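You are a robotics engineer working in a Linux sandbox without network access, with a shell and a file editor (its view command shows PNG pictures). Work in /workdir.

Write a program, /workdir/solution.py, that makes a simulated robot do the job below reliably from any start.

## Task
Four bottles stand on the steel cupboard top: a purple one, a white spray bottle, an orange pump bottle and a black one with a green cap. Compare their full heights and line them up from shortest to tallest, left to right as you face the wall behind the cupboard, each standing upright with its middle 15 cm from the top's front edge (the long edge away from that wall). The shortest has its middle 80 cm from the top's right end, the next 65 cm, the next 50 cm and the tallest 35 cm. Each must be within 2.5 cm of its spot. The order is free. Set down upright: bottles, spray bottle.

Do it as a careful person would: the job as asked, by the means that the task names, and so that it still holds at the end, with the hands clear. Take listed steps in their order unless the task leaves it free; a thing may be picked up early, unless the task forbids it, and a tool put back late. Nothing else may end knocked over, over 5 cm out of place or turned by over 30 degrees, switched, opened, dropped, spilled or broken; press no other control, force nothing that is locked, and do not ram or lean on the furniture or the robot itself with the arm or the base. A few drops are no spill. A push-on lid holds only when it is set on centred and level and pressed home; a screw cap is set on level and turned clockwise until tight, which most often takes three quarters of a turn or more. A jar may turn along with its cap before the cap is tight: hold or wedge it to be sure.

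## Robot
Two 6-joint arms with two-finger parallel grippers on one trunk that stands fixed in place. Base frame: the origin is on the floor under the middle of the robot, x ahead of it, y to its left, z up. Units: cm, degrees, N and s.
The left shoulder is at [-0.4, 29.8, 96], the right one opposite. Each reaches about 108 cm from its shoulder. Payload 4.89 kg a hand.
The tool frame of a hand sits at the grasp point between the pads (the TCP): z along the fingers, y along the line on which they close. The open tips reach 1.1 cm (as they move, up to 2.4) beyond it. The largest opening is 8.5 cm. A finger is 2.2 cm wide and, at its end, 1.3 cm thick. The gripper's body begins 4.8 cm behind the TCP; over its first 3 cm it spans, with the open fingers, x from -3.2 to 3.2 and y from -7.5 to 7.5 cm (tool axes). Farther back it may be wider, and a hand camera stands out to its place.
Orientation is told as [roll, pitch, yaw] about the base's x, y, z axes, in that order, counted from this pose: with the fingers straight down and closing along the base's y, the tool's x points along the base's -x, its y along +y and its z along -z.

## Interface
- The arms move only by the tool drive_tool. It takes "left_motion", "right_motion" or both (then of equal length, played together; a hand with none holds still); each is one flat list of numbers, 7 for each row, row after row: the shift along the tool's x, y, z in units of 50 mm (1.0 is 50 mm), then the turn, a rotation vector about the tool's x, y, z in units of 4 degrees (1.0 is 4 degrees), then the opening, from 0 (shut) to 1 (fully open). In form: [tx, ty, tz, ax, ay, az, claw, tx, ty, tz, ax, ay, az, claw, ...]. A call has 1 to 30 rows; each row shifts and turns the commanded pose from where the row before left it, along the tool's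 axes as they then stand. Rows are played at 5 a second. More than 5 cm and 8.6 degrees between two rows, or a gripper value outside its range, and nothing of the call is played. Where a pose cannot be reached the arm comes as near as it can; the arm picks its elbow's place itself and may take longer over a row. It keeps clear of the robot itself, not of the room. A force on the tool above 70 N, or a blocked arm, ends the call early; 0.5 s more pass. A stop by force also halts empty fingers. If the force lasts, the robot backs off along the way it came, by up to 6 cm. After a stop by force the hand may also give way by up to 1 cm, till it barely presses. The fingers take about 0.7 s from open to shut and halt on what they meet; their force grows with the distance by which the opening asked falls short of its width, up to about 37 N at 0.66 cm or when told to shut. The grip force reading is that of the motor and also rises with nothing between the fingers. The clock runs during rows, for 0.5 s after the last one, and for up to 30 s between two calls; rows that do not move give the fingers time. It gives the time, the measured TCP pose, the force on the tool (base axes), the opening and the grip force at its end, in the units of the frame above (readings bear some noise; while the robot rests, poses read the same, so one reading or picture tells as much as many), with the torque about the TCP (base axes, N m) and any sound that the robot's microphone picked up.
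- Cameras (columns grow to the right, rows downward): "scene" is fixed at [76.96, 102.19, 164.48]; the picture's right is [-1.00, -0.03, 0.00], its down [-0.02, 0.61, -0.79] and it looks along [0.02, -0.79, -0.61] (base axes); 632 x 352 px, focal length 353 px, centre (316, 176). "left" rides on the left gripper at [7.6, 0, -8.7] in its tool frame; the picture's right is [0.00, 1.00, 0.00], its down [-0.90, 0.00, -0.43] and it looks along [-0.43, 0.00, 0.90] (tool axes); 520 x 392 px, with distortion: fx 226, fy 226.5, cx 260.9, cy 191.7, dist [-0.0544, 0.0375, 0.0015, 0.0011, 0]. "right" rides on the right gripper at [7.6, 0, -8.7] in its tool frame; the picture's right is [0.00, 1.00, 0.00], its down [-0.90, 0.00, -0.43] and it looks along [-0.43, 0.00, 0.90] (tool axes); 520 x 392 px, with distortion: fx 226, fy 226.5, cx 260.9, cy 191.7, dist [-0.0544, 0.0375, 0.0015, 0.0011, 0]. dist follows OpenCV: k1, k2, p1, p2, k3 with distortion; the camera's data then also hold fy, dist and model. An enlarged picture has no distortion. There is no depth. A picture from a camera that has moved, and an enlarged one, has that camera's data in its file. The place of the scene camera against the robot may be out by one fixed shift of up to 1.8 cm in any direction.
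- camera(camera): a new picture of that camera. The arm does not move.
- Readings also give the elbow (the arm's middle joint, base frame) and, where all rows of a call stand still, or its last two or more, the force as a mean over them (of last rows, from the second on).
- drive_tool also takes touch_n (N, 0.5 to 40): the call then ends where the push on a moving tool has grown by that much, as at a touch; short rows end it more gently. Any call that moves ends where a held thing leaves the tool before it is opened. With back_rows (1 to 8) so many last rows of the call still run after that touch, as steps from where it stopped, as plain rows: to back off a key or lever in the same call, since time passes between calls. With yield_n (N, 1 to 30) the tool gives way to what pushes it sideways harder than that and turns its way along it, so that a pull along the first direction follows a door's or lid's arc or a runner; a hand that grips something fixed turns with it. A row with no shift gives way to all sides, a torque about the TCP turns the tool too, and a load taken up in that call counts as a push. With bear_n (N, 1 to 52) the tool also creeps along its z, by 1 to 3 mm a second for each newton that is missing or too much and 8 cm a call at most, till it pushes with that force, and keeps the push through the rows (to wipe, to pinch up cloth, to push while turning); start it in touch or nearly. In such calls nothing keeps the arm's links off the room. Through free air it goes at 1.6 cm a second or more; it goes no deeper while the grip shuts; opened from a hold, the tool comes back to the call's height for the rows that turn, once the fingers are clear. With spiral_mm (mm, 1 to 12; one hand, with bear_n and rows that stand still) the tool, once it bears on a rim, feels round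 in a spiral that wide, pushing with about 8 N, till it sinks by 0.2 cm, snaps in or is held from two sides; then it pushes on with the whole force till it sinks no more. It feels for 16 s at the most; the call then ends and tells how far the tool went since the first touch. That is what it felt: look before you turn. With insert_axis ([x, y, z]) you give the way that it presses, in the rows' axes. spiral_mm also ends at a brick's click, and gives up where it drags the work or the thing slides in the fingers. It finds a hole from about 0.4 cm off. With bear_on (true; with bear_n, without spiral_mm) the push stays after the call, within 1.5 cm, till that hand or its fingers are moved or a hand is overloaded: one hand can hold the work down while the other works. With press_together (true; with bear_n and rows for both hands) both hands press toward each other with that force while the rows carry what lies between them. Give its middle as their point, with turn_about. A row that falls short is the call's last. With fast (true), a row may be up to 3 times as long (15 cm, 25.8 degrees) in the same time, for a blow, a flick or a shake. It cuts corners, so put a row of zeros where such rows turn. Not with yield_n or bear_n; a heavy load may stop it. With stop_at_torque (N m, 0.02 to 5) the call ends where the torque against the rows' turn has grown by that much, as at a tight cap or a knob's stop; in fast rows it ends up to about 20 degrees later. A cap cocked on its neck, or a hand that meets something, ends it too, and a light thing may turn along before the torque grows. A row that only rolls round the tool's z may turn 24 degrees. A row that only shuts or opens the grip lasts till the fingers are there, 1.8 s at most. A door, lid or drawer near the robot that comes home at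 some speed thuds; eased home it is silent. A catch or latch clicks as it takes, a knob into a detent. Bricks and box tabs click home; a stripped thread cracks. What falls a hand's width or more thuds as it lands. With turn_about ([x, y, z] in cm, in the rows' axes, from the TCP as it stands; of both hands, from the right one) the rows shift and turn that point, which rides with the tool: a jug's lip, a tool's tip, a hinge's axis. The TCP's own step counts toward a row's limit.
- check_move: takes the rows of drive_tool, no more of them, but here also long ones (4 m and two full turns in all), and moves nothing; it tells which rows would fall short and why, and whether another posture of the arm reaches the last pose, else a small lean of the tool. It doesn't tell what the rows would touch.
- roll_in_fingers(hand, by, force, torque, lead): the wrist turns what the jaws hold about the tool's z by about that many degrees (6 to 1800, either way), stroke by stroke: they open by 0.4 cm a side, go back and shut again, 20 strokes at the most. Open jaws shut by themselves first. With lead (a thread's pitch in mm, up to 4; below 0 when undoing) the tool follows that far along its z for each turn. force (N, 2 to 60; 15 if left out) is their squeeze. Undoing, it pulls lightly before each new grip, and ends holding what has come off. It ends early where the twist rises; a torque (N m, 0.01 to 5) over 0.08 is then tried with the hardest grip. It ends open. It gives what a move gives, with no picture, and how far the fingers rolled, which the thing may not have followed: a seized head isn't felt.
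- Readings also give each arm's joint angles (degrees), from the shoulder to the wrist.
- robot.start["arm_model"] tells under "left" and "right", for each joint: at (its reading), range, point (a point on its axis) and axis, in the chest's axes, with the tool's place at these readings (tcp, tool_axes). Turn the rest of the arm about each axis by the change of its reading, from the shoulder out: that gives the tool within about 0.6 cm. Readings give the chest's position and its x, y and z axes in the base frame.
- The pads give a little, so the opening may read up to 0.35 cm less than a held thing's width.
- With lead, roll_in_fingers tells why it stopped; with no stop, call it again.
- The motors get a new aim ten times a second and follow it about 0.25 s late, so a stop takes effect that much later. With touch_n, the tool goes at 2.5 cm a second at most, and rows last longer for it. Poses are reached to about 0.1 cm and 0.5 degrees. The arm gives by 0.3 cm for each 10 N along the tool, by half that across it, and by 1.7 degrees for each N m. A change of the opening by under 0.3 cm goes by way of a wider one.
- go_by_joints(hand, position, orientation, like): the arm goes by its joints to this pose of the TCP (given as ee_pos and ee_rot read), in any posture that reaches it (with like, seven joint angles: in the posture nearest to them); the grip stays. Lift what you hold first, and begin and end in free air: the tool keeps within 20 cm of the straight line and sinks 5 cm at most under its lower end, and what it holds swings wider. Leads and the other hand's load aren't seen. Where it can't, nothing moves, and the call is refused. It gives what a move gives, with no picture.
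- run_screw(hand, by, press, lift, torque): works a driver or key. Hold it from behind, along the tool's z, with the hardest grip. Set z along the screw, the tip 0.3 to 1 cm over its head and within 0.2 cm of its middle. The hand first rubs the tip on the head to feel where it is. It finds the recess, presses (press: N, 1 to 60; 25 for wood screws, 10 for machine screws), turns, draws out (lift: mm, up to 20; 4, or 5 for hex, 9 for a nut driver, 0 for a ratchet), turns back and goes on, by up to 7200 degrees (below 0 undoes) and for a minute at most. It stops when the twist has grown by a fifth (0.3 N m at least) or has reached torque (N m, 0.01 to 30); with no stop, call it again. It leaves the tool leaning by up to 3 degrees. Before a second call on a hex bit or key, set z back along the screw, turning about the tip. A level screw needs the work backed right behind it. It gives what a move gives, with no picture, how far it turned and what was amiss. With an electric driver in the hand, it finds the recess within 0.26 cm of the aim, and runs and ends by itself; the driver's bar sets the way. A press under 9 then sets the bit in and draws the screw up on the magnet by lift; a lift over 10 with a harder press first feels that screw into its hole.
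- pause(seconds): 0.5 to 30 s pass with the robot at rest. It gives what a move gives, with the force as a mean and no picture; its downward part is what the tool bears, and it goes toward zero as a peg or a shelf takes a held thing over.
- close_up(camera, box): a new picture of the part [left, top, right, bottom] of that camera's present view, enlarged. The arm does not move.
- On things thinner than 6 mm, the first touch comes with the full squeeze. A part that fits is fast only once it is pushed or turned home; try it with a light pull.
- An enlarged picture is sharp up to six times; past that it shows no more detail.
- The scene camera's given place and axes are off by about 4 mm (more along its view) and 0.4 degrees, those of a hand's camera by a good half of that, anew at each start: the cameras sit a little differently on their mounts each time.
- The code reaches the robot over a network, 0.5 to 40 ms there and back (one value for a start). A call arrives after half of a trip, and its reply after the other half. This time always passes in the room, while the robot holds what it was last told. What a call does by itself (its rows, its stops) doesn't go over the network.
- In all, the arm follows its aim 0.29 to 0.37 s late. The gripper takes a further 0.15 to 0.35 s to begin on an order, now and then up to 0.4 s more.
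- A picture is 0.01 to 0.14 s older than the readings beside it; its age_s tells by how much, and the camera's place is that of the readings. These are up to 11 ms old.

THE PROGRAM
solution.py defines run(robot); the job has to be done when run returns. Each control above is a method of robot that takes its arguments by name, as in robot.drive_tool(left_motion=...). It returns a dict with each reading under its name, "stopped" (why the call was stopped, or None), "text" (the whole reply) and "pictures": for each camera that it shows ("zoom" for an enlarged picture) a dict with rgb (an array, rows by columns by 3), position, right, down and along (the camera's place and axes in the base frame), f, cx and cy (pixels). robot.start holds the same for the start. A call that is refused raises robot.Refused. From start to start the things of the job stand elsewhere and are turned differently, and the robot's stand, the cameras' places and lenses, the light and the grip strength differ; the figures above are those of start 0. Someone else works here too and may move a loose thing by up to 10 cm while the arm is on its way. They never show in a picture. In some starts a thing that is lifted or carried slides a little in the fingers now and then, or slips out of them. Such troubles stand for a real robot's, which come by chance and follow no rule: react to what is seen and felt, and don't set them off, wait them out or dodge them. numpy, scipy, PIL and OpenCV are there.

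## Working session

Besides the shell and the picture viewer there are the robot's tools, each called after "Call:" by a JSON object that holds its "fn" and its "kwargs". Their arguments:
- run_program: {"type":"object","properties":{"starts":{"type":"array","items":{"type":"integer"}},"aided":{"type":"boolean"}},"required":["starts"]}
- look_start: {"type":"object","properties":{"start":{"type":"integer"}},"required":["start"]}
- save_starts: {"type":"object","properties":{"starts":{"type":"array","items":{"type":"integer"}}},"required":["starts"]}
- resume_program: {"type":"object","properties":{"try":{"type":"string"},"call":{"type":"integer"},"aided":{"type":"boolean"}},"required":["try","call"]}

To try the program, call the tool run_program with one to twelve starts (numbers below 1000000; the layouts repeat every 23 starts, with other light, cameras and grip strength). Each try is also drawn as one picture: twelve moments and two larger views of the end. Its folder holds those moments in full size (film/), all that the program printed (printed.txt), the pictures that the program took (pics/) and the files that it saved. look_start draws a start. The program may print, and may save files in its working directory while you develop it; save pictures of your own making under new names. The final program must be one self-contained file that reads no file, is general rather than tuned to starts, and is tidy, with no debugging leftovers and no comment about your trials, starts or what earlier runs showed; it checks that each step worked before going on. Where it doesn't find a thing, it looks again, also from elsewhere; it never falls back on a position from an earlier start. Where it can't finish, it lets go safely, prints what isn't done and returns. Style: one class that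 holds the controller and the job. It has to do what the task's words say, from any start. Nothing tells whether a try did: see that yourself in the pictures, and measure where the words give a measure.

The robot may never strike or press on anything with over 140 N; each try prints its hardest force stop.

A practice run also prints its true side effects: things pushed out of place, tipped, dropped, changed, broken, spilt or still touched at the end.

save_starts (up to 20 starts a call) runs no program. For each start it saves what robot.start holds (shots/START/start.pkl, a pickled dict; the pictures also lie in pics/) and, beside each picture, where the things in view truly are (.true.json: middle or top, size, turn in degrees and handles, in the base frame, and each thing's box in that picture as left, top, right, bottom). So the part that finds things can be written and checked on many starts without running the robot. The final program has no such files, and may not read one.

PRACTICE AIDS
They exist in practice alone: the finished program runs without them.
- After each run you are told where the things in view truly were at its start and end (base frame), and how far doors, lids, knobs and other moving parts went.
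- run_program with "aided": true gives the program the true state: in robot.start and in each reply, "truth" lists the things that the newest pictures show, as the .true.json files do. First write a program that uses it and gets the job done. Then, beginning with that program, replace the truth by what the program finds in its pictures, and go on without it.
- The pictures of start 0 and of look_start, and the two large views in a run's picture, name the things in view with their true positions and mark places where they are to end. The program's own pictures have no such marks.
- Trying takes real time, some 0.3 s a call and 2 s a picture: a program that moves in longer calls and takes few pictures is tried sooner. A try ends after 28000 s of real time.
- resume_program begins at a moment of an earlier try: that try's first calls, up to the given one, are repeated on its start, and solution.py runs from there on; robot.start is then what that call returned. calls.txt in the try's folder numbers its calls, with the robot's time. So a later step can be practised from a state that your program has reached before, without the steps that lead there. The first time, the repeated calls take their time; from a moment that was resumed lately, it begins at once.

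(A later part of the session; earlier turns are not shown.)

```bash
cd /workdir && cat mk.sh && ./mk.sh dev && wc -l src/*.py solution.py && cat src/a_head.py src/b_move.py
```

```text
#!/bin/sh
# ./mk.sh [dev]: build solution.py from its parts
cd /workdir; cat src/a_head.py src/b_move.py src/c_arm.py src/d_plan.py src/e_see.py src/f_job.py > solution.py
[ "$1" = dev ] && cat src/dev_trace.py >> solution.py
python3 -m py_compile solution.py && wc -l solution.py
1015 solution.py
    93 src/a_head.py
   102 src/b_move.py
    98 src/c_arm.py
   203 src/d_plan.py
    75 src/dev_common.py
    98 src/dev_job1.py
   103 src/dev_job2.py
    59 src/dev_trace.py
   205 src/e_see.py
    55 src/exp_drop.py
   255 src/f_job.py
  1015 solution.py
  2361 total
"""Line up four bottles on the cupboard top, from shortest to tallest.

Lengths are in cm and angles in degrees, in the base frame.
A hand's pose is (x, y, z, tilt, yaw, gap): the fingers point tilt below the horizon and close sideways.
A thing's place is (x, y, yaw); at yaw 0 its broad side faces the robot and its nozzle points right.
A stance says more: (x, y, z of the foot, yaw, stretch), where stretch is its height against that of its model.
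"""
import heapq
import itertools
from types import SimpleNamespace

import cv2
import numpy as np
from scipy import ndimage, sparse
from scipy.sparse.csgraph import dijkstra
from scipy.spatial.transform import Rotation

SPOTS_FROM_RIGHT = (80.0, 65.0, 50.0, 35.0)
SPOT_FROM_FRONT = 15.0
TOLERANCE = 1.8
LIP = 0.7  # the front edge is rounded: its line of light lies this far inside

SIDE = {"left": 1.0, "right": -1.0}
OTHER = {"left": "right", "right": "left"}
OPEN = 8.5
LIFT = 3.5
SLIDE = 0.75  # a bottle that hangs this much lower in the fingers is gripped anew
TRAVEL_HEIGHT = 40.0
GRID = 3.0
YAWS = np.arange(-50.0, 51.0, 10.0)
LOOKS = (22.0, 15.0, 9.0, 5.5, 0.0)  # how far from a bottle the hand stops to look

# Where the left hand looks from: (x, y, height over the top, tilt, yaw). The right hand mirrors it.
STATIONS = dict(survey=(46, 22, TRAVEL_HEIGHT, 48, 0), aside=(50, 52, 44, 48, -28), wall=(46, 22, 48, 42, 0),
                over_edge=(66, 40, 45, 94, 0), before_edge=(52, 30, 48, 80, 0))

# Where a hand camera that sits exactly in its place sees the open fingertips: depth of their
# inner corners, and (down, depth) of their near edges.
TIP_DEPTH = 12.25
TIP_EDGE = (1.82, 11.7)

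# Colours against the grey of wall and top, in log chroma: hue from, hue to, least saturation.
HUES = dict(purple=(10, 65, 0.30), wood=(-62, -22, 0.12), orange=(-86, -52, 0.45),
            lime=(-126, -86, 0.42), green=(-178, -126, 0.30))
COLOURS = [*HUES, "dark", "white"]

# parts: (colour, offset along the broad axis, squareness, rings (height, half depth, half width) from the foot up).
# labels: (colour, from height, to height, half width), one over the other, on the first part.
# hull: upright prisms (height, from, to, radius) round a stretch of the broad axis, for keeping clear.
# grips: tilt of the hand -> height of the TCP.  width: between the shut fingers.
# gap, dip: opening on the way in, and how much lower the fingers pass (under a trigger).
# nozzle: the angles between hand and nozzle at which the bottle can be gripped.
THINGS = {
    "purple": dict(
        parts=[("purple", 0.0, 3.0, [(0, 2.2, 3.7), (1, 2.3, 3.9), (3, 2.2, 3.6), (9, 2.2, 3.6), (17.5, 2.3, 3.9),
                                     (18.4, 2.15, 3.7), (19.2, 1.8, 2.6), (19.9, 1.3, 1.3)]),
               ("wood", 0.0, 2.0, [(19.9, 1.78, 1.78), (23.3, 1.55, 1.55), (23.3, 0, 0)])],
        labels=[("white", 3.8, 14.5, 2.8)],
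        hull=[(19.5, -1.8, 1.8, 2.3), (23.4, 0.0, 0.0, 1.8)],
        grips={32: 21.5, 45: 21.8, 58: 22.1, 20: 21.3}, width=3.5, gap=7.5, dip=0.0, nozzle=(0, 180)),
    "black": dict(
        parts=[("dark", 0.0, 2.0, [(0, 3.4, 3.4), (0.5, 3.7, 3.7), (12, 3.7, 3.7), (13, 3.5, 3.5), (14, 3.15, 3.15),
                                   (15, 2.5, 2.5), (16, 1.65, 1.65), (17, 1.1, 1.1), (17.4, 1.1, 1.1)]),
               ("green", 0.0, 2.0, [(17.4, 1.55, 1.55), (19.4, 1.55, 1.55), (19.4, 0, 0)])],
        labels=[("lime", 4.6, 11.15, 3.8)],
        hull=[(15.5, 0.0, 0.0, 3.7), (19.5, 0.0, 0.0, 2.0)],
        grips={32: 18.3, 45: 18.6, 58: 18.9, 20: 18.1}, width=3.1, gap=7.5, dip=0.0, nozzle=(0, 180)),
    "spray": dict(
        parts=[("white", 0.0, 2.6, [(0, 2.7, 4.9), (0.5, 2.9, 5.1), (9.5, 2.9, 5.1), (12, 2.7, 4.5), (14, 2.2, 3.3),
                                    (16, 1.7, 2.3), (18, 1.35, 1.4), (18.5, 1.3, 1.3), (20.8, 1.3, 1.3)]),
               ("green", 0.0, 2.0, [(20.8, 1.6, 1.6), (22.7, 1.6, 1.6), (22.7, 1.0, 1.0), (23.9, 1.0, 1.0)]),
               ("white", -0.6, 4.0, [(24, 1.2, 3.9), (26.8, 1.2, 3.5), (26.8, 0, 0)]),
               ("white", 2.9, 4.0, [(23, 1.0, 0.8), (24, 1.2, 1.0)]),
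               ("green", -5.0, 4.0, [(24.8, 0.7, 0.6), (26.4, 0.7, 0.6), (26.4, 0, 0)]),
               ("green", -3.95, 2.0, [(19.8, 0.6, 0.4), (24.4, 0.6, 0.55)])],
        labels=[("green", 1.2, 8.45, 4.55), ("white", 1.3, 7.6, 4.2)],
        hull=[(14.5, -2.4, 2.4, 2.9), (27.1, -4.2, 2.6, 1.6)],
        grips={3: 18.8, 12: 18.9, 22: 19.1}, width=2.8, gap=6.4, dip=1.1, nozzle=(59, 106)),
    "pump": dict(
        parts=[("orange", 0.0, 2.9, [(0, 2.3, 3.6), (0.4, 2.5, 3.85), (7, 2.5, 3.85), (8, 2.3, 3.5), (9, 1.9, 2.6),
                                     (10, 1.45, 1.6), (10.6, 1.2, 1.2), (11.6, 1.2, 1.2)]),
               ("white", 0.0, 2.0, [(11.6, 1.55, 1.55), (13.2, 1.55, 1.55), (13.3, 0.4, 0.4), (15.3, 0.4, 0.4)]),
               ("white", -1.4, 3.0, [(15.3, 0.8, 2.5), (16.5, 0.8, 2.5), (16.5, 0, 0)])],
        labels=[("white", 1.15, 5.95, 3.5)],
        hull=[(9.5, -1.4, 1.4, 2.6), (16.6, -2.8, 0.0, 1.6)],
        grips={38: 5.0}, width=7.8, gap=OPEN, dip=0.0, nozzle=(55, 125)),
    "sponge": dict(
        parts=[("orange", 0.0, 6.0, [(0, 5.5, 3.5), (2.2, 5.5, 3.5)]),
               ("green", 0.0, 6.0, [(2.2, 5.5, 3.5), (3, 5.5, 3.5), (3, 0, 0)])],
        labels=[],
        hull=[(3.0, 0.0, 0.0, 6.5)]),
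}
BOTTLES = [name for name, thing in THINGS.items() if "grips" in thing]


class BottleRow:
    """The controller and the job."""

    def __init__(self, robot):
        self.robot = robot
        self.state = dict(robot.start)
        self.links = {hand: self.read_links(hand) for hand in SIDE}
        self.aim, self.pose = {}, {}
        for hand in SIDE:
            self.take_measured_pose(hand, OPEN)
        self.skins = {name: self.skin(name) for name in THINGS}
        self.mount, self.cast = {hand: np.zeros(3) for hand in SIDE}, {}
        # Until the top is measured, these only say where to look: at worktop height, all along the robot's front.
        self.top, self.corner, self.length = 90.0, np.array([54.0, -72.0]), 144.0
        self.inward, self.leftward = np.eye(2)
        self.idle_upper_arm = {OTHER[hand]: self.arm_balls(hand, self.station(hand, "aside")[None])[0][0, -2:]
                               for hand in SIDE}
        self.places, self.goals, self.cache = {}, {}, {}
        self.unseen, self.unsettled, self.doubted = set(), set(), set()
        self.failed, self.barred = set(), set()

    # ---------------------------------------------------------------- moving

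    def call(self, control, **arguments):
        """Run a control and keep its readings. Returns why it stopped early, if it did."""
        try:
            self.state.update(getattr(self.robot, control)(**arguments))
        except self.robot.Refused as refusal:
            return f"refused: {refusal}"
        return self.state["stopped"]

    def measured(self, hand):
        turn = Rotation.from_euler("xyz", self.state[hand + "_ee_rot"], degrees=True)
        return np.array(self.state[hand + "_ee_pos"], float), turn.as_matrix() * [-1.0, 1.0, -1.0]

    def take_measured_pose(self, hand, gap):
        position, axes = self.aim[hand] = self.measured(hand)
        yaw = np.arctan2(-axes[0, 1], axes[1, 1])
        tilt = np.arctan2(-axes[2, 2], axes[0, 2] * np.cos(yaw) + axes[1, 2] * np.sin(yaw))
        self.pose[hand] = np.array([*position, np.degrees(tilt), np.degrees(yaw), gap])

    def rows(self, hand, poses):
        """The rows that lead from the commanded pose through the poses."""
        position, axes = self.aim[hand]
        rows = []
        for pose, to in zip(poses, self.tool_axes(poses)):
            turn = Rotation.from_matrix(axes.T @ to).as_rotvec(degrees=True)
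            rows += [*((pose[:3] - position) @ axes / 5.0), *(turn / 4.0), np.clip(pose[5] / OPEN, 0.0, 1.0)]
            position, axes = pose[:3], to
        return {hand + "_motion": [float(value) for value in rows]}

    def move(self, hand, goal, step=3.5, **options):
        """Go straight to a pose, easing in and out, by at most step cm a row. True if it got there."""
        start = self.pose[hand]
        way = goal - start
        if np.abs(way).max() < 0.02:
            return True
        count = int(max(np.linalg.norm(way[:3]) / step, np.linalg.norm(way[3:5]) / min(6.5, 2.5 * step))) + 3
        speeds = np.minimum(np.minimum(np.arange(1, count + 1), np.arange(count, 0, -1)), 2.0)
        poses = start + np.outer(np.cumsum(speeds) / speeds.sum(), way)
        for part in np.array_split(poses, -(-count // 30)):
            stopped = self.call("drive_tool", **self.rows(hand, part), **options)
            self.pose[hand], self.aim[hand] = part[-1], (part[-1, :3], self.tool_axes(part[-1]))
            position = self.measured(hand)[0]
            if stopped and "row's line" in stopped:
                share = (position - start[:3]) @ way[:3] / max(way[:3] @ way[:3], 1e-9)
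                self.pose[hand] = start + share * way
                self.aim[hand] = (self.pose[hand][:3], self.tool_axes(self.pose[hand]))
                return False
            if stopped or np.linalg.norm(position - part[-1, :3]) > 1.2:
                self.take_measured_pose(hand, part[-1, 5])
                return False
        self.trim_aim(hand)
        return True

    def trim_aim(self, hand):
        """Rows are relative, so keep our copy of the commanded pose from drifting off the readings."""
        (position, axes), (real_position, real_axes) = self.aim[hand], self.measured(hand)
        turn = Rotation.from_matrix(axes.T @ real_axes) ** 0.35
        self.aim[hand] = (position + 0.35 * (real_position - position), axes @ turn.as_matrix())

    def set_gap(self, hand, gap):
        self.pose[hand] = np.append(self.pose[hand][:5], gap)
        if self.call("drive_tool", **{hand + "_motion": [0.0] * 6 + [gap / OPEN]}):
            self.take_measured_pose(hand, gap)

    def travel(self, hand, goal):
        """Take an empty hand through free air."""
        if not (self.move(hand, goal) or self.move(hand, goal, 1.0, touch_n=10.0)):
            raise RuntimeError(f"the {hand} arm is blocked")

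    def at_height(self, hand, height, gap=None):
        """The hand's pose, but at this height over the top."""
        x, y, _, tilt, yaw, present_gap = self.pose[hand]
        return np.array([x, y, self.top + height, tilt, yaw, present_gap if gap is None else gap])

    def station(self, hand, name):
        x, y, height, tilt, yaw = STATIONS[name]
        return np.array([x, y * SIDE[hand], self.top + height, tilt, yaw * SIDE[hand], OPEN])
```

```bash
cd /workdir && cat src/c_arm.py src/d_plan.py
```

```text
    # ---------------------------------------------------------------- the arm's body

    @staticmethod
    def tool_axes(poses):
        """The tool's x, y and z, as columns, for one pose or many."""
        tilt, yaw = np.radians(poses[..., 3]), np.radians(poses[..., 4])
        z = np.stack([np.cos(tilt) * np.cos(yaw), np.cos(tilt) * np.sin(yaw), -np.sin(tilt)], -1)
        y = np.stack([-np.sin(yaw), np.cos(yaw), np.zeros_like(yaw)], -1)
        return np.stack([np.cross(y, z), y, z], -1)

    def read_links(self, hand):
        """The shoulder's place and the links' lengths, from the robot's model of itself."""
        model = self.robot.start["arm_model"][hand]
        point, axis = np.array(model["point"]), np.array(model["axis"])

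        def apart(a, b, about):
            return np.linalg.norm(np.cross(point[b] - point[a], axis[about]))

        return dict(shoulder=point[0] + self.robot.start["chest position"],
                    upper=apart(1, 3, 1), fore=apart(3, 4, 1), wrist=apart(5, 6, 6),
                    offset=abs((point[5] - point[0]) @ axis[1]),
                    tool=abs((model["tcp"] - point[5]) @ axis[6]))

    def arm_balls(self, hand, poses):
        """Balls (centres, radii) that cover hand and arm, and how much reach is to spare, at each pose."""
        links, axes = self.links[hand], self.tool_axes(poses)
        tcp, z = poses[:, :3], axes[:, :, 2]
        wrist = tcp - links["tool"] * z
        out = wrist - links["shoulder"]
        lean = np.arcsin(np.minimum(links["offset"] / np.hypot(out[:, 0], out[:, 1]), 1.0))
        swing = np.arctan2(out[:, 1], out[:, 0]) + SIDE[hand] * lean
        ahead = np.stack([np.cos(swing), np.sin(swing), np.zeros_like(swing)], -1)
        across = np.cross([0.0, 0.0, 1.0], ahead)
        up = np.cross(z, across)
        bend = np.linalg.norm(up, axis=1)
        up /= bend[:, None] + 1e-9
        knuckle = wrist - links["wrist"] * up
        outward = SIDE[hand] * across
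        fore_end = knuckle + links["offset"] * outward
        far = np.sum((fore_end - links["shoulder"]) * ahead, 1)
        high = fore_end[:, 2] - links["shoulder"][2]
        span = np.hypot(far, high)
        cosine = (span ** 2 + links["upper"] ** 2 - links["fore"] ** 2) / (2 * span * links["upper"])
        rise = (np.arctan2(high, far) + np.arccos(np.clip(cosine, -1, 1)))[:, None]
        elbow = links["shoulder"] + links["upper"] * (np.cos(rise) * ahead + np.sin(rise) * [0.0, 0.0, 1.0])
        spare = np.min([links["upper"] + links["fore"] - 0.5 - np.hypot(far, high + LIFT), span - 24.0,
                        far - 12.0, 30.0 * (bend - 0.5)], 0)

        balls = [(tcp + axes @ at, radius) for at, radius in (
            ((0, 0, -7.5), 3.9), ((0, 0, -11.5), 4.1), ((0, 0, -15.5), 4.2), ((0, 0, -20), 4.4),
            ((7.9, 0, -9.6), 2.4), ((5.5, 0, -11.5), 1.8), ((-4.5, 0, -9.5), 2.8))]
        half = poses[:, 5:6] / 2
        for way in (axes[:, :, 1], -axes[:, :, 1]):
            balls += [(tcp + (half + 0.6) * way + 0.9 * z, 1.4), (tcp + (half + 0.9) * way - 1.4 * z, 1.6),
                      (tcp + (0.8 * half + 2.2) * way - 3.8 * z, 2.2), (tcp + 4.8 * way - 7.0 * z, 2.6)]
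        balls += [(wrist, 4.8), (wrist - 2.5 * z, 4.5), ((wrist + knuckle) / 2, 4.4), (knuckle, 4.8),
                  (knuckle - 2.5 * up, 4.5), (fore_end + 2.5 * outward, 4.5), (elbow, 6.5)]
        balls += [(knuckle + (fore_end - knuckle) * part, 4.5) for part in (0.33, 0.66, 1.0)]
        balls += [(fore_end + (elbow - fore_end) * part, 4.6) for part in np.arange(1, 8) / 8]
        balls += [(elbow + (links["shoulder"] - elbow) * part - links["offset"] * outward, 7.5) for part in (0.3, 0.0)]
        centres = np.stack([centre for centre, _ in balls], 1).astype(np.float32)
        return centres, np.float32([radius for _, radius in balls]), spare

    def distance(self, centres, radii, name, place):
        """For each set of balls, its least distance from a thing that stands at the place."""
        cos, sin = float(np.cos(np.radians(place[2]))), float(np.sin(np.radians(place[2])))
        x, y = centres[..., 0] - float(place[0]), centres[..., 1] - float(place[1])
        deep, broad = cos * x + sin * y, cos * y - sin * x
        least = np.inf
        for height, start, end, radius in THINGS[name]["hull"]:
            beside = np.hypot(deep, broad - np.clip(broad, start, end)) - radius
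            above = centres[..., 2] - float(self.top + height)
            gap = np.where(above > 0, np.hypot(np.maximum(beside, 0), above), beside)
            least = np.minimum(least, (gap - radii).min(-1))
        return least

    def body(self, hand, poses):
        """The arm's balls, and the room that the top, the idle arm and its own reach leave them."""
        centres, radii, spare = self.arm_balls(hand, poses)
        over_top = self.from_front(centres) > -radii
        floor = np.where(over_top, centres[..., 2] - radii - self.top + 1.5, np.inf).min(1)
        idle_hand = np.where(centres[..., 0] < 60, SIDE[hand] * centres[..., 1] + 42 - radii, np.inf).min(1)
        idle_arm = np.min([(np.linalg.norm(centres - at, axis=-1) - radii).min(1) for at in self.idle_upper_arm[hand]], 0) - 13
        return centres, radii, np.where(spare > 0, np.min([floor, idle_hand, idle_arm, 1.5 + spare], 0), -1.0)

    def clearance(self, hand, poses, others):
        centres, radii, room = self.body(hand, poses)
        return np.min([room] + [self.distance(centres, radii, *other) for other in others.items()], 0)

    def load_clearance(self, name, twist, poses, others):
        """How far a carried bottle, turned by twist against the hand, keeps from the other things."""
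        _, start, end, radius = THINGS[name]["hull"][0]
        yaw = np.radians(poses[:, 4] + twist)
        broad = np.stack([-np.sin(yaw), np.cos(yaw)], -1)
        foot = np.full((len(poses), 3, 3), self.top + LIFT + radius, np.float32)
        foot[..., :2] = poses[:, None, :2] + np.array([start, 0, end])[:, None] * broad[:, None]
        return np.min([self.distance(foot, radius, *other) for other in others.items()], 0)

    # ---------------------------------------------------------------- planning

    def from_front(self, points):
        return (points[..., :2] - self.corner) @ self.inward

    def from_right(self, points):
        return (points[..., :2] - self.corner) @ self.leftward

    def spot(self, from_right, from_front=SPOT_FROM_FRONT):
        x, y = self.corner + from_right * self.leftward + from_front * self.inward
        return x, y, 0.0

    @staticmethod
    def sample(path, step=1.5):
        """Poses along a path of poses, evenly spaced within each leg."""
        poses = [path[0][None]]
        for a, b in zip(path, path[1:]):
            count = int(max(np.linalg.norm((b - a)[:3]), 0.4 * np.abs(b - a)[3:5].max()) / step) + 1
            poses.append(np.linspace(a, b, count + 1)[1:])
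        return np.concatenate(poses)

    @staticmethod
    def risk(clearance):
        """The cost, for each cm of way, of passing something this closely."""
        return np.where(clearance > 0.2, 1.5 * np.maximum(4.0 - clearance, 0) ** 2 / np.maximum(clearance, 0.2), 1e4)

    def grip_pose(self, name, place, tilt, yaw, gap=None):
        thing = THINGS[name]
        return np.array([place[0], place[1], self.top + thing["grips"][tilt], tilt, yaw,
                         thing["width"] if gap is None else gap])

    @staticmethod
    def suits(name, place, yaw, slack=0.0):
        """Whether a hand at this yaw keeps clear of the bottle's nozzle and trigger."""
        least, most = THINGS[name]["nozzle"]
        return least - slack <= abs((place[2] - yaw + 90) % 360 - 180) <= most + slack

    def way_in(self, hand, name, place, tilt, yaw, run_up):
        """From the survey pose across at a safe height, down, and along the fingers to the bottle's neck."""
        entry = self.grip_pose(name, place, tilt, yaw, THINGS[name]["gap"])
        entry[2] -= THINGS[name]["dip"]
        standoff = entry.copy()
        standoff[:3] -= run_up * self.tool_axes(entry)[:, 2]
        above = standoff.copy()
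        above[2] = max(above[2], self.top + TRAVEL_HEIGHT)
        return [self.station(hand, "survey"), above, standoff, entry]

    def best_way_in(self, hand, name, place, tilt, yaw, others):
        """(cost, run-up) of the cheapest way in. A long run-up keeps the bottle in the hand camera's view."""
        ways = []
        for run_up, extra in ((22.0, 0.0), (15.0, 5.0), (9.0, 25.0)):
            key = (hand, name, place, tilt, yaw, run_up)
            if key not in self.cache:
                self.cache[key] = self.body(hand, self.sample(self.way_in(*key), 2.0))
            clearance = self.cached_clearance(key, others)
            ways.append((extra + 2.0 * self.risk(clearance).sum(), run_up))
            if ways[-1][0] < extra + 5:
                break
        return min(ways)

    def cached_clearance(self, key, others):
        centres, radii, room = self.cache[key]
        for other in others.items():
            if (key, other) not in self.cache:
                self.cache[key, other] = self.distance(centres, radii, *other)
        return np.min([room] + [self.cache[key, other] for other in others.items()], 0)

    def grid(self):
        """Nodes (x, y, yaw) all over the top, and the steps (from, to, length) between neighbours."""
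        if "grid" not in self.cache:
            deep, along, yaw = np.meshgrid(np.arange(6, 52, GRID), np.arange(8, self.length - 7, GRID), YAWS, indexing="ij")
            points = self.corner + deep[..., None] * self.inward + along[..., None] * self.leftward
            index = np.arange(yaw.size).reshape(yaw.shape)
            pairs = [(index[:-1], index[1:]), (index[:, :-1], index[:, 1:]), (index[..., :-1], index[..., 1:]),
                     (index[:-1, :-1], index[1:, 1:]), (index[:-1, 1:], index[1:, :-1])]
            lengths = [GRID, GRID, 2.0, GRID * 2 ** 0.5, GRID * 2 ** 0.5]
            self.cache["grid"] = (np.column_stack([points.reshape(-1, 2), yaw.ravel()]),
                                  np.concatenate([a.ravel() for a, _ in pairs]),
                                  np.concatenate([b.ravel() for _, b in pairs]),
                                  np.concatenate([np.full(a.size, n) for (a, _), n in zip(pairs, lengths)]))
        return self.cache["grid"]

    def carry_ways(self, hand, name, place, tilt, yaw, others):
        """The cheapest low carry from the bottle's place to every node: (poses, costs, predecessors)."""
        nodes, a, b, lengths = self.grid()
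        poses = np.tile(self.grip_pose(name, place, tilt, yaw), (len(nodes), 1))
        poses[:, [0, 1, 4]] = nodes
        key = ("carry", hand, name, tilt)
        if key not in self.cache:
            self.cache[key] = self.body(hand, poses)
        clearance = np.minimum(self.cached_clearance(key, others), self.load_clearance(name, place[2] - yaw, poses, others))
        rate = 1.0 + self.risk(clearance)
        graph = sparse.csr_matrix((lengths * (rate[a] + rate[b]) / 2, (a, b)), (len(nodes), len(nodes)))
        away = np.linalg.norm(nodes - [place[0], place[1], yaw], axis=1)
        first = min(np.argsort(away)[:4], key=lambda node: away[node] * rate[node])
        return (poses, *dijkstra(graph, directed=False, indices=first, return_predecessors=True))

    def carry_clearance(self, hand, name, twist, poses, others):
        return np.minimum(self.clearance(hand, poses, others), self.load_clearance(name, twist, poses, others))

    def best_move(self, name, places, target):
        """The cheapest choice of hand, grip and carry that takes a bottle to the target, or None."""
        place, thing = places[name], THINGS[name]
        others = {other: at for other, at in places.items() if other != name}
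        options = []
        for hand, (rank, tilt), yaw in itertools.product(SIDE, enumerate(thing["grips"]), YAWS):
            if self.suits(name, place, yaw) and (name, hand, tilt, yaw) not in self.barred:
                cost, run_up = self.best_way_in(hand, name, place, tilt, yaw, others)
                cost += (30.0 if thing["dip"] else 6.0) * rank + 0.3 * abs(yaw)
                options.append((cost, hand, tilt, yaw, run_up))
        straight = np.hypot(target[0] - place[0], target[1] - place[1])
        best, limit = None, 3000.0
        for cost_in, hand, tilt, yaw, run_up in sorted(options):
            if cost_in + straight >= limit:
                break
            endings = []
            for end_yaw in YAWS:
                cost = self.best_way_in(hand, name, target, tilt, end_yaw, others)[0]
                turn = abs(end_yaw - yaw)
                endings.append((cost_in + cost + 0.5 * turn + 3.0 * max(turn - 20, 0), end_yaw))
            if min(endings)[0] + straight >= limit:
                continue
            poses, costs, before = self.carry_ways(hand, name, place, tilt, yaw, others)
            for cost, end_yaw in endings:
                node = np.abs(poses[:, [0, 1, 4]] - [target[0], target[1], end_yaw]).sum(1).argmin()
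                end = self.grip_pose(name, target, tilt, end_yaw)
                cost += costs[node]
                if cost < limit:
                    cost += 5.0 * self.risk(self.carry_clearance(hand, name, place[2] - yaw, end[None], others))[0]
                if cost < limit:
                    way = []
                    while node >= 0:
                        way.insert(0, poses[node])
                        node = before[node]
                    best, limit = SimpleNamespace(cost=cost, name=name, hand=hand, tilt=tilt, yaw=yaw, run_up=run_up,
                                                  carry=way + [end]), cost
        return best

    def plan(self, pending):
        """The cheapest series of moves that takes the pending bottles to their spots.

        A bottle that is in the way may first be set aside. If no series does it all, the one that gets farthest.
        """
        asides = [self.spot(along, deep) for along, deep in (
            (12.0, 15.0), (self.length - 12.0, 15.0), (20.0, 33.0), (self.length / 2, 36.0), (self.length - 22.0, 30.0))]
        tick = itertools.count()
        queue = [(0.0, next(tick), 0.0, dict(self.places), tuple(pending), [], None)]
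        seen, farthest = set(), (len(pending), [])
        while queue and len(seen) < 60:
            _, _, cost, places, left, moves, step = heapq.heappop(queue)
            if step:
                name, target = step
                move = self.best_move(name, places, target)
                if move:
                    if target == self.goals[name]:
                        left = tuple(other for other in left if other != name)
                    cost += move.cost + (0.0 if name not in left else 150.0)
                    heapq.heappush(queue, (cost + 90.0 * len(left), next(tick), cost,
                                           {**places, name: target}, left, moves + [move], None))
                continue
            if not left:
                return moves
            if tuple(sorted(places.items())) in seen:
                continue
            seen.add(tuple(sorted(places.items())))
            if len(left) < farthest[0]:
                farthest = (len(left), moves)
            for name in left:
                targets = [(self.goals[name], -60.0)]
                if places[name] == self.places[name]:
                    targets += [(aside, 250.0) for aside in asides]
                for target, extra in targets:
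                    heapq.heappush(queue, (cost + 90.0 * len(left) + extra, next(tick), cost,
                                           places, left, moves, (name, target)))
        return farthest[1]

    def straighten(self, hand, name, twist, way, others):
        """Replace runs of grid steps by straight legs wherever that is no dearer."""
        def cost(path):
            poses = self.sample(path, 1.0)
            steps = np.diff(poses, axis=0)
            lengths = np.linalg.norm(steps[:, :2], axis=1) + 0.2 * np.abs(steps[:, 4])
            return lengths @ (1.0 + self.risk(self.carry_clearance(hand, name, twist, poses[1:], others)))

        path, i = [way[0]], 0
        while i < len(way) - 1:
            i = next(j for j in range(len(way) - 1, i, -1)
                     if j == i + 1 or cost([way[i], way[j]]) <= cost(way[i:j + 1]) + 0.5)
            path.append(way[i])
        return path

    def way_out(self, hand, name):
        """The safest way from a bottle back along the fingers and up: (how far back, standoff, pose above it)."""
        start, survey = self.pose[hand], self.station(hand, "survey")
        others, ways = {other: at for other, at in self.places.items() if other != name}, []
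        for back, height in itertools.product(LOOKS, (TRAVEL_HEIGHT, TRAVEL_HEIGHT - 7.0, 0.0)):
            standoff = start - back * np.append(self.tool_axes(start)[:, 2], np.zeros(3))
            above = np.array([*standoff[:2], max(standoff[2], self.top + height), *standoff[3:]])
            cost = (self.risk(self.clearance(hand, self.sample([start, standoff]), others)).sum()
                    + self.risk(self.clearance(hand, self.sample([standoff, above, survey]), self.places)).sum())
            ways.append((cost - 0.5 * back - 0.1 * height, back, standoff, above))
        return min(ways, key=lambda way: way[0])[1:]
```

```bash
cd /workdir && cat src/e_see.py
```

```text
    # ---------------------------------------------------------------- seeing

    @staticmethod
    def skin(name):
        """Points on a thing's skin, their normals (as long as the area each stands for) and their colours."""
        def outline(angles, power):
            circle = np.column_stack([np.cos(angles), np.sin(angles)])
            return circle / np.linalg.norm(circle, power, axis=1, keepdims=True)

        thing, points, normals, colours = THINGS[name], [], [], []
        for part, (colour, offset, power, rings) in enumerate(thing["parts"]):
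            for low, high in zip(np.array(rings), np.array(rings[1:])):
                count = int(9.0 * np.linalg.norm((high - low)[[0, 2]]) * (low + high)[1:].sum()) + 20
                step = (high - low) / count
                ring = low + np.outer(np.arange(count) + 0.5, step)
                angles = np.arange(count) * np.pi * (3 - 5 ** 0.5)
                rim = outline(angles, power)
                around = (outline(angles + 1e-4, power) - rim) * ring[:, 1:] * 2e4 * np.pi
                points.append(np.column_stack([rim * ring[:, 1:] + [0.0, offset], ring[:, 0]]))
                normals.append(np.cross(np.column_stack([around, np.zeros(count)]),
                                        np.column_stack([rim * step[1:], np.full(count, step[0])])))
                colours.append(np.full(count, COLOURS.index(colour)))
                for paint, start, end, half_width in thing["labels"] if part == 0 else ():
                    _, y, z = points[-1].T
                    colours[-1][(z > start) & (z < end) & (np.abs(y) < half_width)] = COLOURS.index(paint)
        return [np.concatenate(values).astype(np.float32) for values in (points, normals, colours)]

    @staticmethod
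    def pixels(view, points):
        """Columns and rows of points given in the camera's axes; far off the picture if not before it."""
        depth = np.maximum(points[..., 2], 0.1)
        x, y = np.clip(points[..., 0] / depth, -2, 2), np.clip(points[..., 1] / depth, -2, 2)
        k1, k2, p1, p2, k3 = map(float, view["dist"])
        r2 = x * x + y * y
        gain = 1 + r2 * (k1 + r2 * (k2 + r2 * k3))
        return (view["cx"] + view["f"] * (x * gain + 2 * p1 * x * y + p2 * (r2 + 2 * x * x)),
                view["cy"] + view["fy"] * (y * gain + 2 * p2 * x * y + p1 * (r2 + 2 * y * y)))

    def calibrate(self, hand, view):
        """Find how far the camera sits off its place from the open fingertips, seen against the wall."""
        grey = cv2.resize(view["rgb"].mean(-1), None, fx=4, fy=4)
        labels = cv2.connectedComponents(np.uint8(grey < 0.6 * np.median(grey)))[1]
        rows, columns = (np.array(np.nonzero(np.isin(labels, labels[-1][labels[-1] > 0]))) - 1.5) / 4
        left, right = ((rows < view["cy"] + 0.39 * view["fy"]) & (way * (columns - view["cx"]) > 0) for way in (-1, 1))
        if left.any() and right.any():
            tips = np.array([[[columns[left].max(), rows[left].min()]], [[columns[right].min(), rows[right].min()]]])
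            lens = np.array([[view["f"], 0, view["cx"]], [0, view["fy"], view["cy"]], [0, 0, 1]])
            x, y = cv2.undistortPoints(tips, lens, np.array(view["dist"]))[:, 0].T
            depth = OPEN / (x[1] - x[0])
            nearer = TIP_DEPTH - depth
            shift = np.array([-x.mean() * depth, TIP_EDGE[0] - y.mean() * (TIP_EDGE[1] - nearer), nearer])
            if np.abs(shift).max() < 1.0:
                self.mount[hand] = shift

    def picture(self, hand):
        return self.robot.camera(camera=hand)["pictures"][hand]

    def look(self, hand, white=True):
        """A new picture with a map for each colour: 1 where it shows, -1 on bare wall or top, 0 on other things.

        Shaded white is hard to tell from the wall, so white can be left out; it then counts neither way.
        """
        def ramp(values, zero, one):
            return np.clip((values - zero) / (one - zero), 0, 1)

        picture = self.picture(hand)
        view = dict(picture, axes=np.array([picture["right"], picture["down"], picture["along"]]))
        view["position"] = picture["position"] + self.mount[hand] @ view["axes"]
        r, g, b = np.log(cv2.GaussianBlur(np.float32(picture["rgb"]), (0, 0), 0.7) + 8).transpose(2, 0, 1)
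        red, blue, light = r - g, b - g, (r + g + b) / 3
        lit = light > np.percentile(light, 90) - 0.8
        cast = self.cast.setdefault(hand, (np.median(red[lit]), np.median(blue[lit])))
        red, blue, light = red - cast[0], blue - cast[1], light - np.median(light[lit])
        hue, saturation = np.degrees(np.arctan2(blue, red)), np.hypot(red, blue)
        shares = {colour: ramp(hue, start - 3, start + 3) * ramp(hue, end + 3, end - 3)
                  * ramp(saturation, 0.7 * least, 1.3 * least) for colour, (start, end, least) in HUES.items()}
        shares["wood"] *= 1 - shares["orange"]
        grey = np.maximum(1 - sum(shares.values()), 0)
        shares["dark"] = grey * ramp(light, -0.7, -1.1)
        shares["white"] = (grey - shares["dark"]) * ramp(blue - 0.6 * red + 0.05 * np.clip(light, -0.3, 0.3), 0.04, 0.085)
        bare = grey - shares["dark"] - shares["white"]
        shares["dark"] *= 0.3

        unhidden = np.ones(bare.shape, np.float32)
        centres, radii, _ = self.arm_balls(OTHER[hand], self.pose[OTHER[hand]][None])
        centres = (centres[0] - view["position"]) @ view["axes"].T
        for column, row, centre, radius in zip(*self.pixels(view, centres), centres, radii):
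            if centre[2] > 0.5 * np.linalg.norm(centre):
                cv2.circle(unhidden, (int(column), int(row)), int(view["f"] * radius / centre[2]), 0.0, -1)
        maps = [np.pad((shares[colour] - bare) * unhidden, 2) for colour in COLOURS]
        maps[COLOURS.index("white")] *= white
        view["maps"] = cv2.GaussianBlur(np.float32(np.vstack(maps)), (0, 0), 0.8)
        return view

    def posed(self, name, stances, view, every=1):
        """The skin's points and normals in the camera's axes, at each stance."""
        points, normals, _ = self.skins[name]
        turns = view["axes"] @ Rotation.from_euler("z", stances[:, 3:4], degrees=True).as_matrix()
        feet = (stances[:, :3] - view["position"]) @ view["axes"].T
        stretch = np.column_stack([np.ones((len(stances), 2)), stances[:, 4]])[:, None]
        return (points[::every] @ np.float32(turns * stretch).transpose(0, 2, 1) + np.float32(feet[:, None]),
                normals[::every] @ np.float32(turns / stretch * stretch[..., 2:]).transpose(0, 2, 1))

    def match(self, name, stances, views, every=1):
        """For each stance: the pixels that speak for it, those that speak against it, and all that it covers."""
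        colours, tally = self.skins[name][2][::every], np.zeros((3, len(stances)))
        for view in views:
            seen, normals = self.posed(name, stances, view, every)
            facing = -np.einsum("spk,spk->sp", normals, seen)
            columns, rows = self.pixels(view, seen)
            height, width = view["rgb"].shape[:2]
            inside = (columns > -1) & (columns < width) & (rows > -1) & (rows < height) & (facing > 0)
            areas = inside * facing * (every * view["f"] ** 2) / np.maximum(seen[..., 2], 1.0) ** 3
            values = areas * cv2.remap(view["maps"], np.float32(columns + 2), np.float32(rows + 2 + colours * (height + 4)),
                                       cv2.INTER_LINEAR)
            tally += [np.maximum(values, 0).sum(1), np.maximum(-values, 0).sum(1), areas.sum(1)]
        return tally

    def standing(self, place):
        return np.array([place[0], place[1], self.top, place[2], 1.0])

    def refine(self, name, stance, views, spread):
        """The stance that the views bear out best, searched round the given one as widely as spread says."""
        random, free = np.random.default_rng(0), np.flatnonzero(spread)
        mean, scatter = np.zeros(len(free)), np.eye(len(free))
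        for turn in range(6 + 3 * len(free)):
            draws = random.multivariate_normal(mean, scatter, 40)
            stances = np.tile(stance, (len(draws), 1))
            stances[:, free] += draws * np.take(spread, free)
            pro, contra, _ = self.match(name, stances, views, 3 if turn < 3 else 1)
            best = draws[np.argsort(contra - pro)[:8]]
            scatter = 0.4 * scatter + 0.6 * (best - mean).T @ (best - mean) / len(best)
            mean = best.mean(0)
        stance = stance.copy()
        stance[free] += mean * np.take(spread, free)
        return stance

    def search(self, name, views, centre, reach):
        """The upright stance within reach (across, along the top) of the centre that the views bear out best."""
        across, along = np.meshgrid(*(np.arange(-way, way + 0.1, 1.5) for way in reach))
        stances = np.tile(self.standing((*centre[:2], 0.0)), (across.size, 1))
        stances[:, :2] += np.outer(across, self.inward) + np.outer(along, self.leftward)
        pro, contra, _ = self.match(name, stances, views, 19)
        stance = self.refine(name, stances[np.argmax(pro - contra)], views, (1, 1, 0, 0, 0))
        if name != "black":
            stances = stance + np.outer(np.arange(-180, 180, 15), np.eye(5)[3])
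            pro, contra, _ = self.match(name, stances, views)
            stance = self.refine(name, stances[np.argmax(pro - contra)], views, (0.5, 0.5, 0, 10, 0))
        return stance

    def without_others(self, name, stances, views):
        """Copies of the views in which what the other things explain counts neither for nor against this one."""
        views = [dict(view, maps=view["maps"].copy()) for view in views]
        for view, other in itertools.product(views, stances.keys() - {name}):
            seen, colours = self.posed(other, stances[other][None], view)[0][0], self.skins[other][2]
            layers = view["maps"].reshape(len(COLOURS), -1, view["maps"].shape[1])
            for colour in np.unique(colours).astype(int):
                chosen = seen[(colours == colour) & (seen[:, 2] > 0.5 * np.linalg.norm(seen, axis=1))]
                if len(chosen) > 2:
                    rim = cv2.convexHull(np.int32(np.column_stack(self.pixels(view, chosen)) + 2.5))
                    covered = cv2.dilate(cv2.fillConvexPoly(np.zeros(layers.shape[1:], np.uint8), rim, 1), None) > 0
                    layers[:, covered] = np.maximum(layers[:, covered], 0)
                    layers[colour, covered] = 0
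        return views

    def find_edges(self, pairs):
        """Find the top's front edge and its ends: lines that both views of a pair show at the top's height."""
        cell, origin = 0.25, np.array([35.0, -100.0])
        cells = np.indices((280, 800)).transpose(1, 2, 0)
        plane = np.dstack([origin + cell * cells, np.full(cells.shape[:2], self.top)])

        def steps(view):
            columns, rows = map(np.float32, self.pixels(view, (plane - view["position"]) @ view["axes"].T))
            flat = cv2.remap(np.log(np.float32(view["rgb"]) + 8), columns, rows, cv2.INTER_LINEAR,
                             borderMode=cv2.BORDER_REPLICATE)
            flat += 3 * (flat - flat.mean(-1, keepdims=True))
            inside = (columns > 0) & (columns < view["rgb"].shape[1]) & (rows > 0) & (rows < view["rgb"].shape[0])
            return [inside * np.linalg.norm(ndimage.gaussian_filter(flat, blur, order), axis=-1)
                    for blur, order in (((1.5, 5, 0), (1, 0, 0)), ((5, 1.5, 0), (0, 1, 0)))]

        def lines(strength, angle, rows, axis):
            """How well a thin, unbroken line shows at each offset, with the plane turned by the angle."""
            band = cv2.warpAffine(strength, cv2.getRotationMatrix2D((400, 0), angle, 1), (800, 280))[rows]
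            ridges = band - ndimage.minimum_filter1d(band, 21, 1 - axis)
            return np.sort(ridges, axis).take(range(band.shape[axis] * 3 // 4), axis).mean(axis)

        def peak(profile):
            at = profile.argmax()
            return at, profile[at] > 1.5 * profile[np.abs(np.arange(len(profile)) - at) > 12].max()

        shared = np.max([np.minimum(steps(first), steps(second)) for first, second in pairs], 0)
        across, along = np.float32(ndimage.gaussian_filter(shared / (shared + 0.02), (0, 2, 1)))
        fronts = {angle: lines(across, angle, np.s_[:160, 200:600], 1) for angle in np.arange(-8, 8.1, 0.25)}
        angle = max(fronts, key=lambda angle: fronts[angle].max())
        front, clear = peak(fronts[angle])
        ends = lines(along, angle, np.s_[front + 4:front + 140], 0)
        (right, right_clear), (left, left_clear) = peak(ends[:320]), peak(ends[480:])
        if not (clear and right_clear and left_clear):
            return False
        self.inward = np.array([np.cos(np.radians(angle)), -np.sin(np.radians(angle))])
        self.leftward = np.array([-self.inward[1], self.inward[0]])
        self.corner = [origin[0], 0.0] + (cell * front - LIP) * self.inward + cell * (right - 400) * self.leftward
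        self.length = cell * (left + 480 - right)
        return True
```

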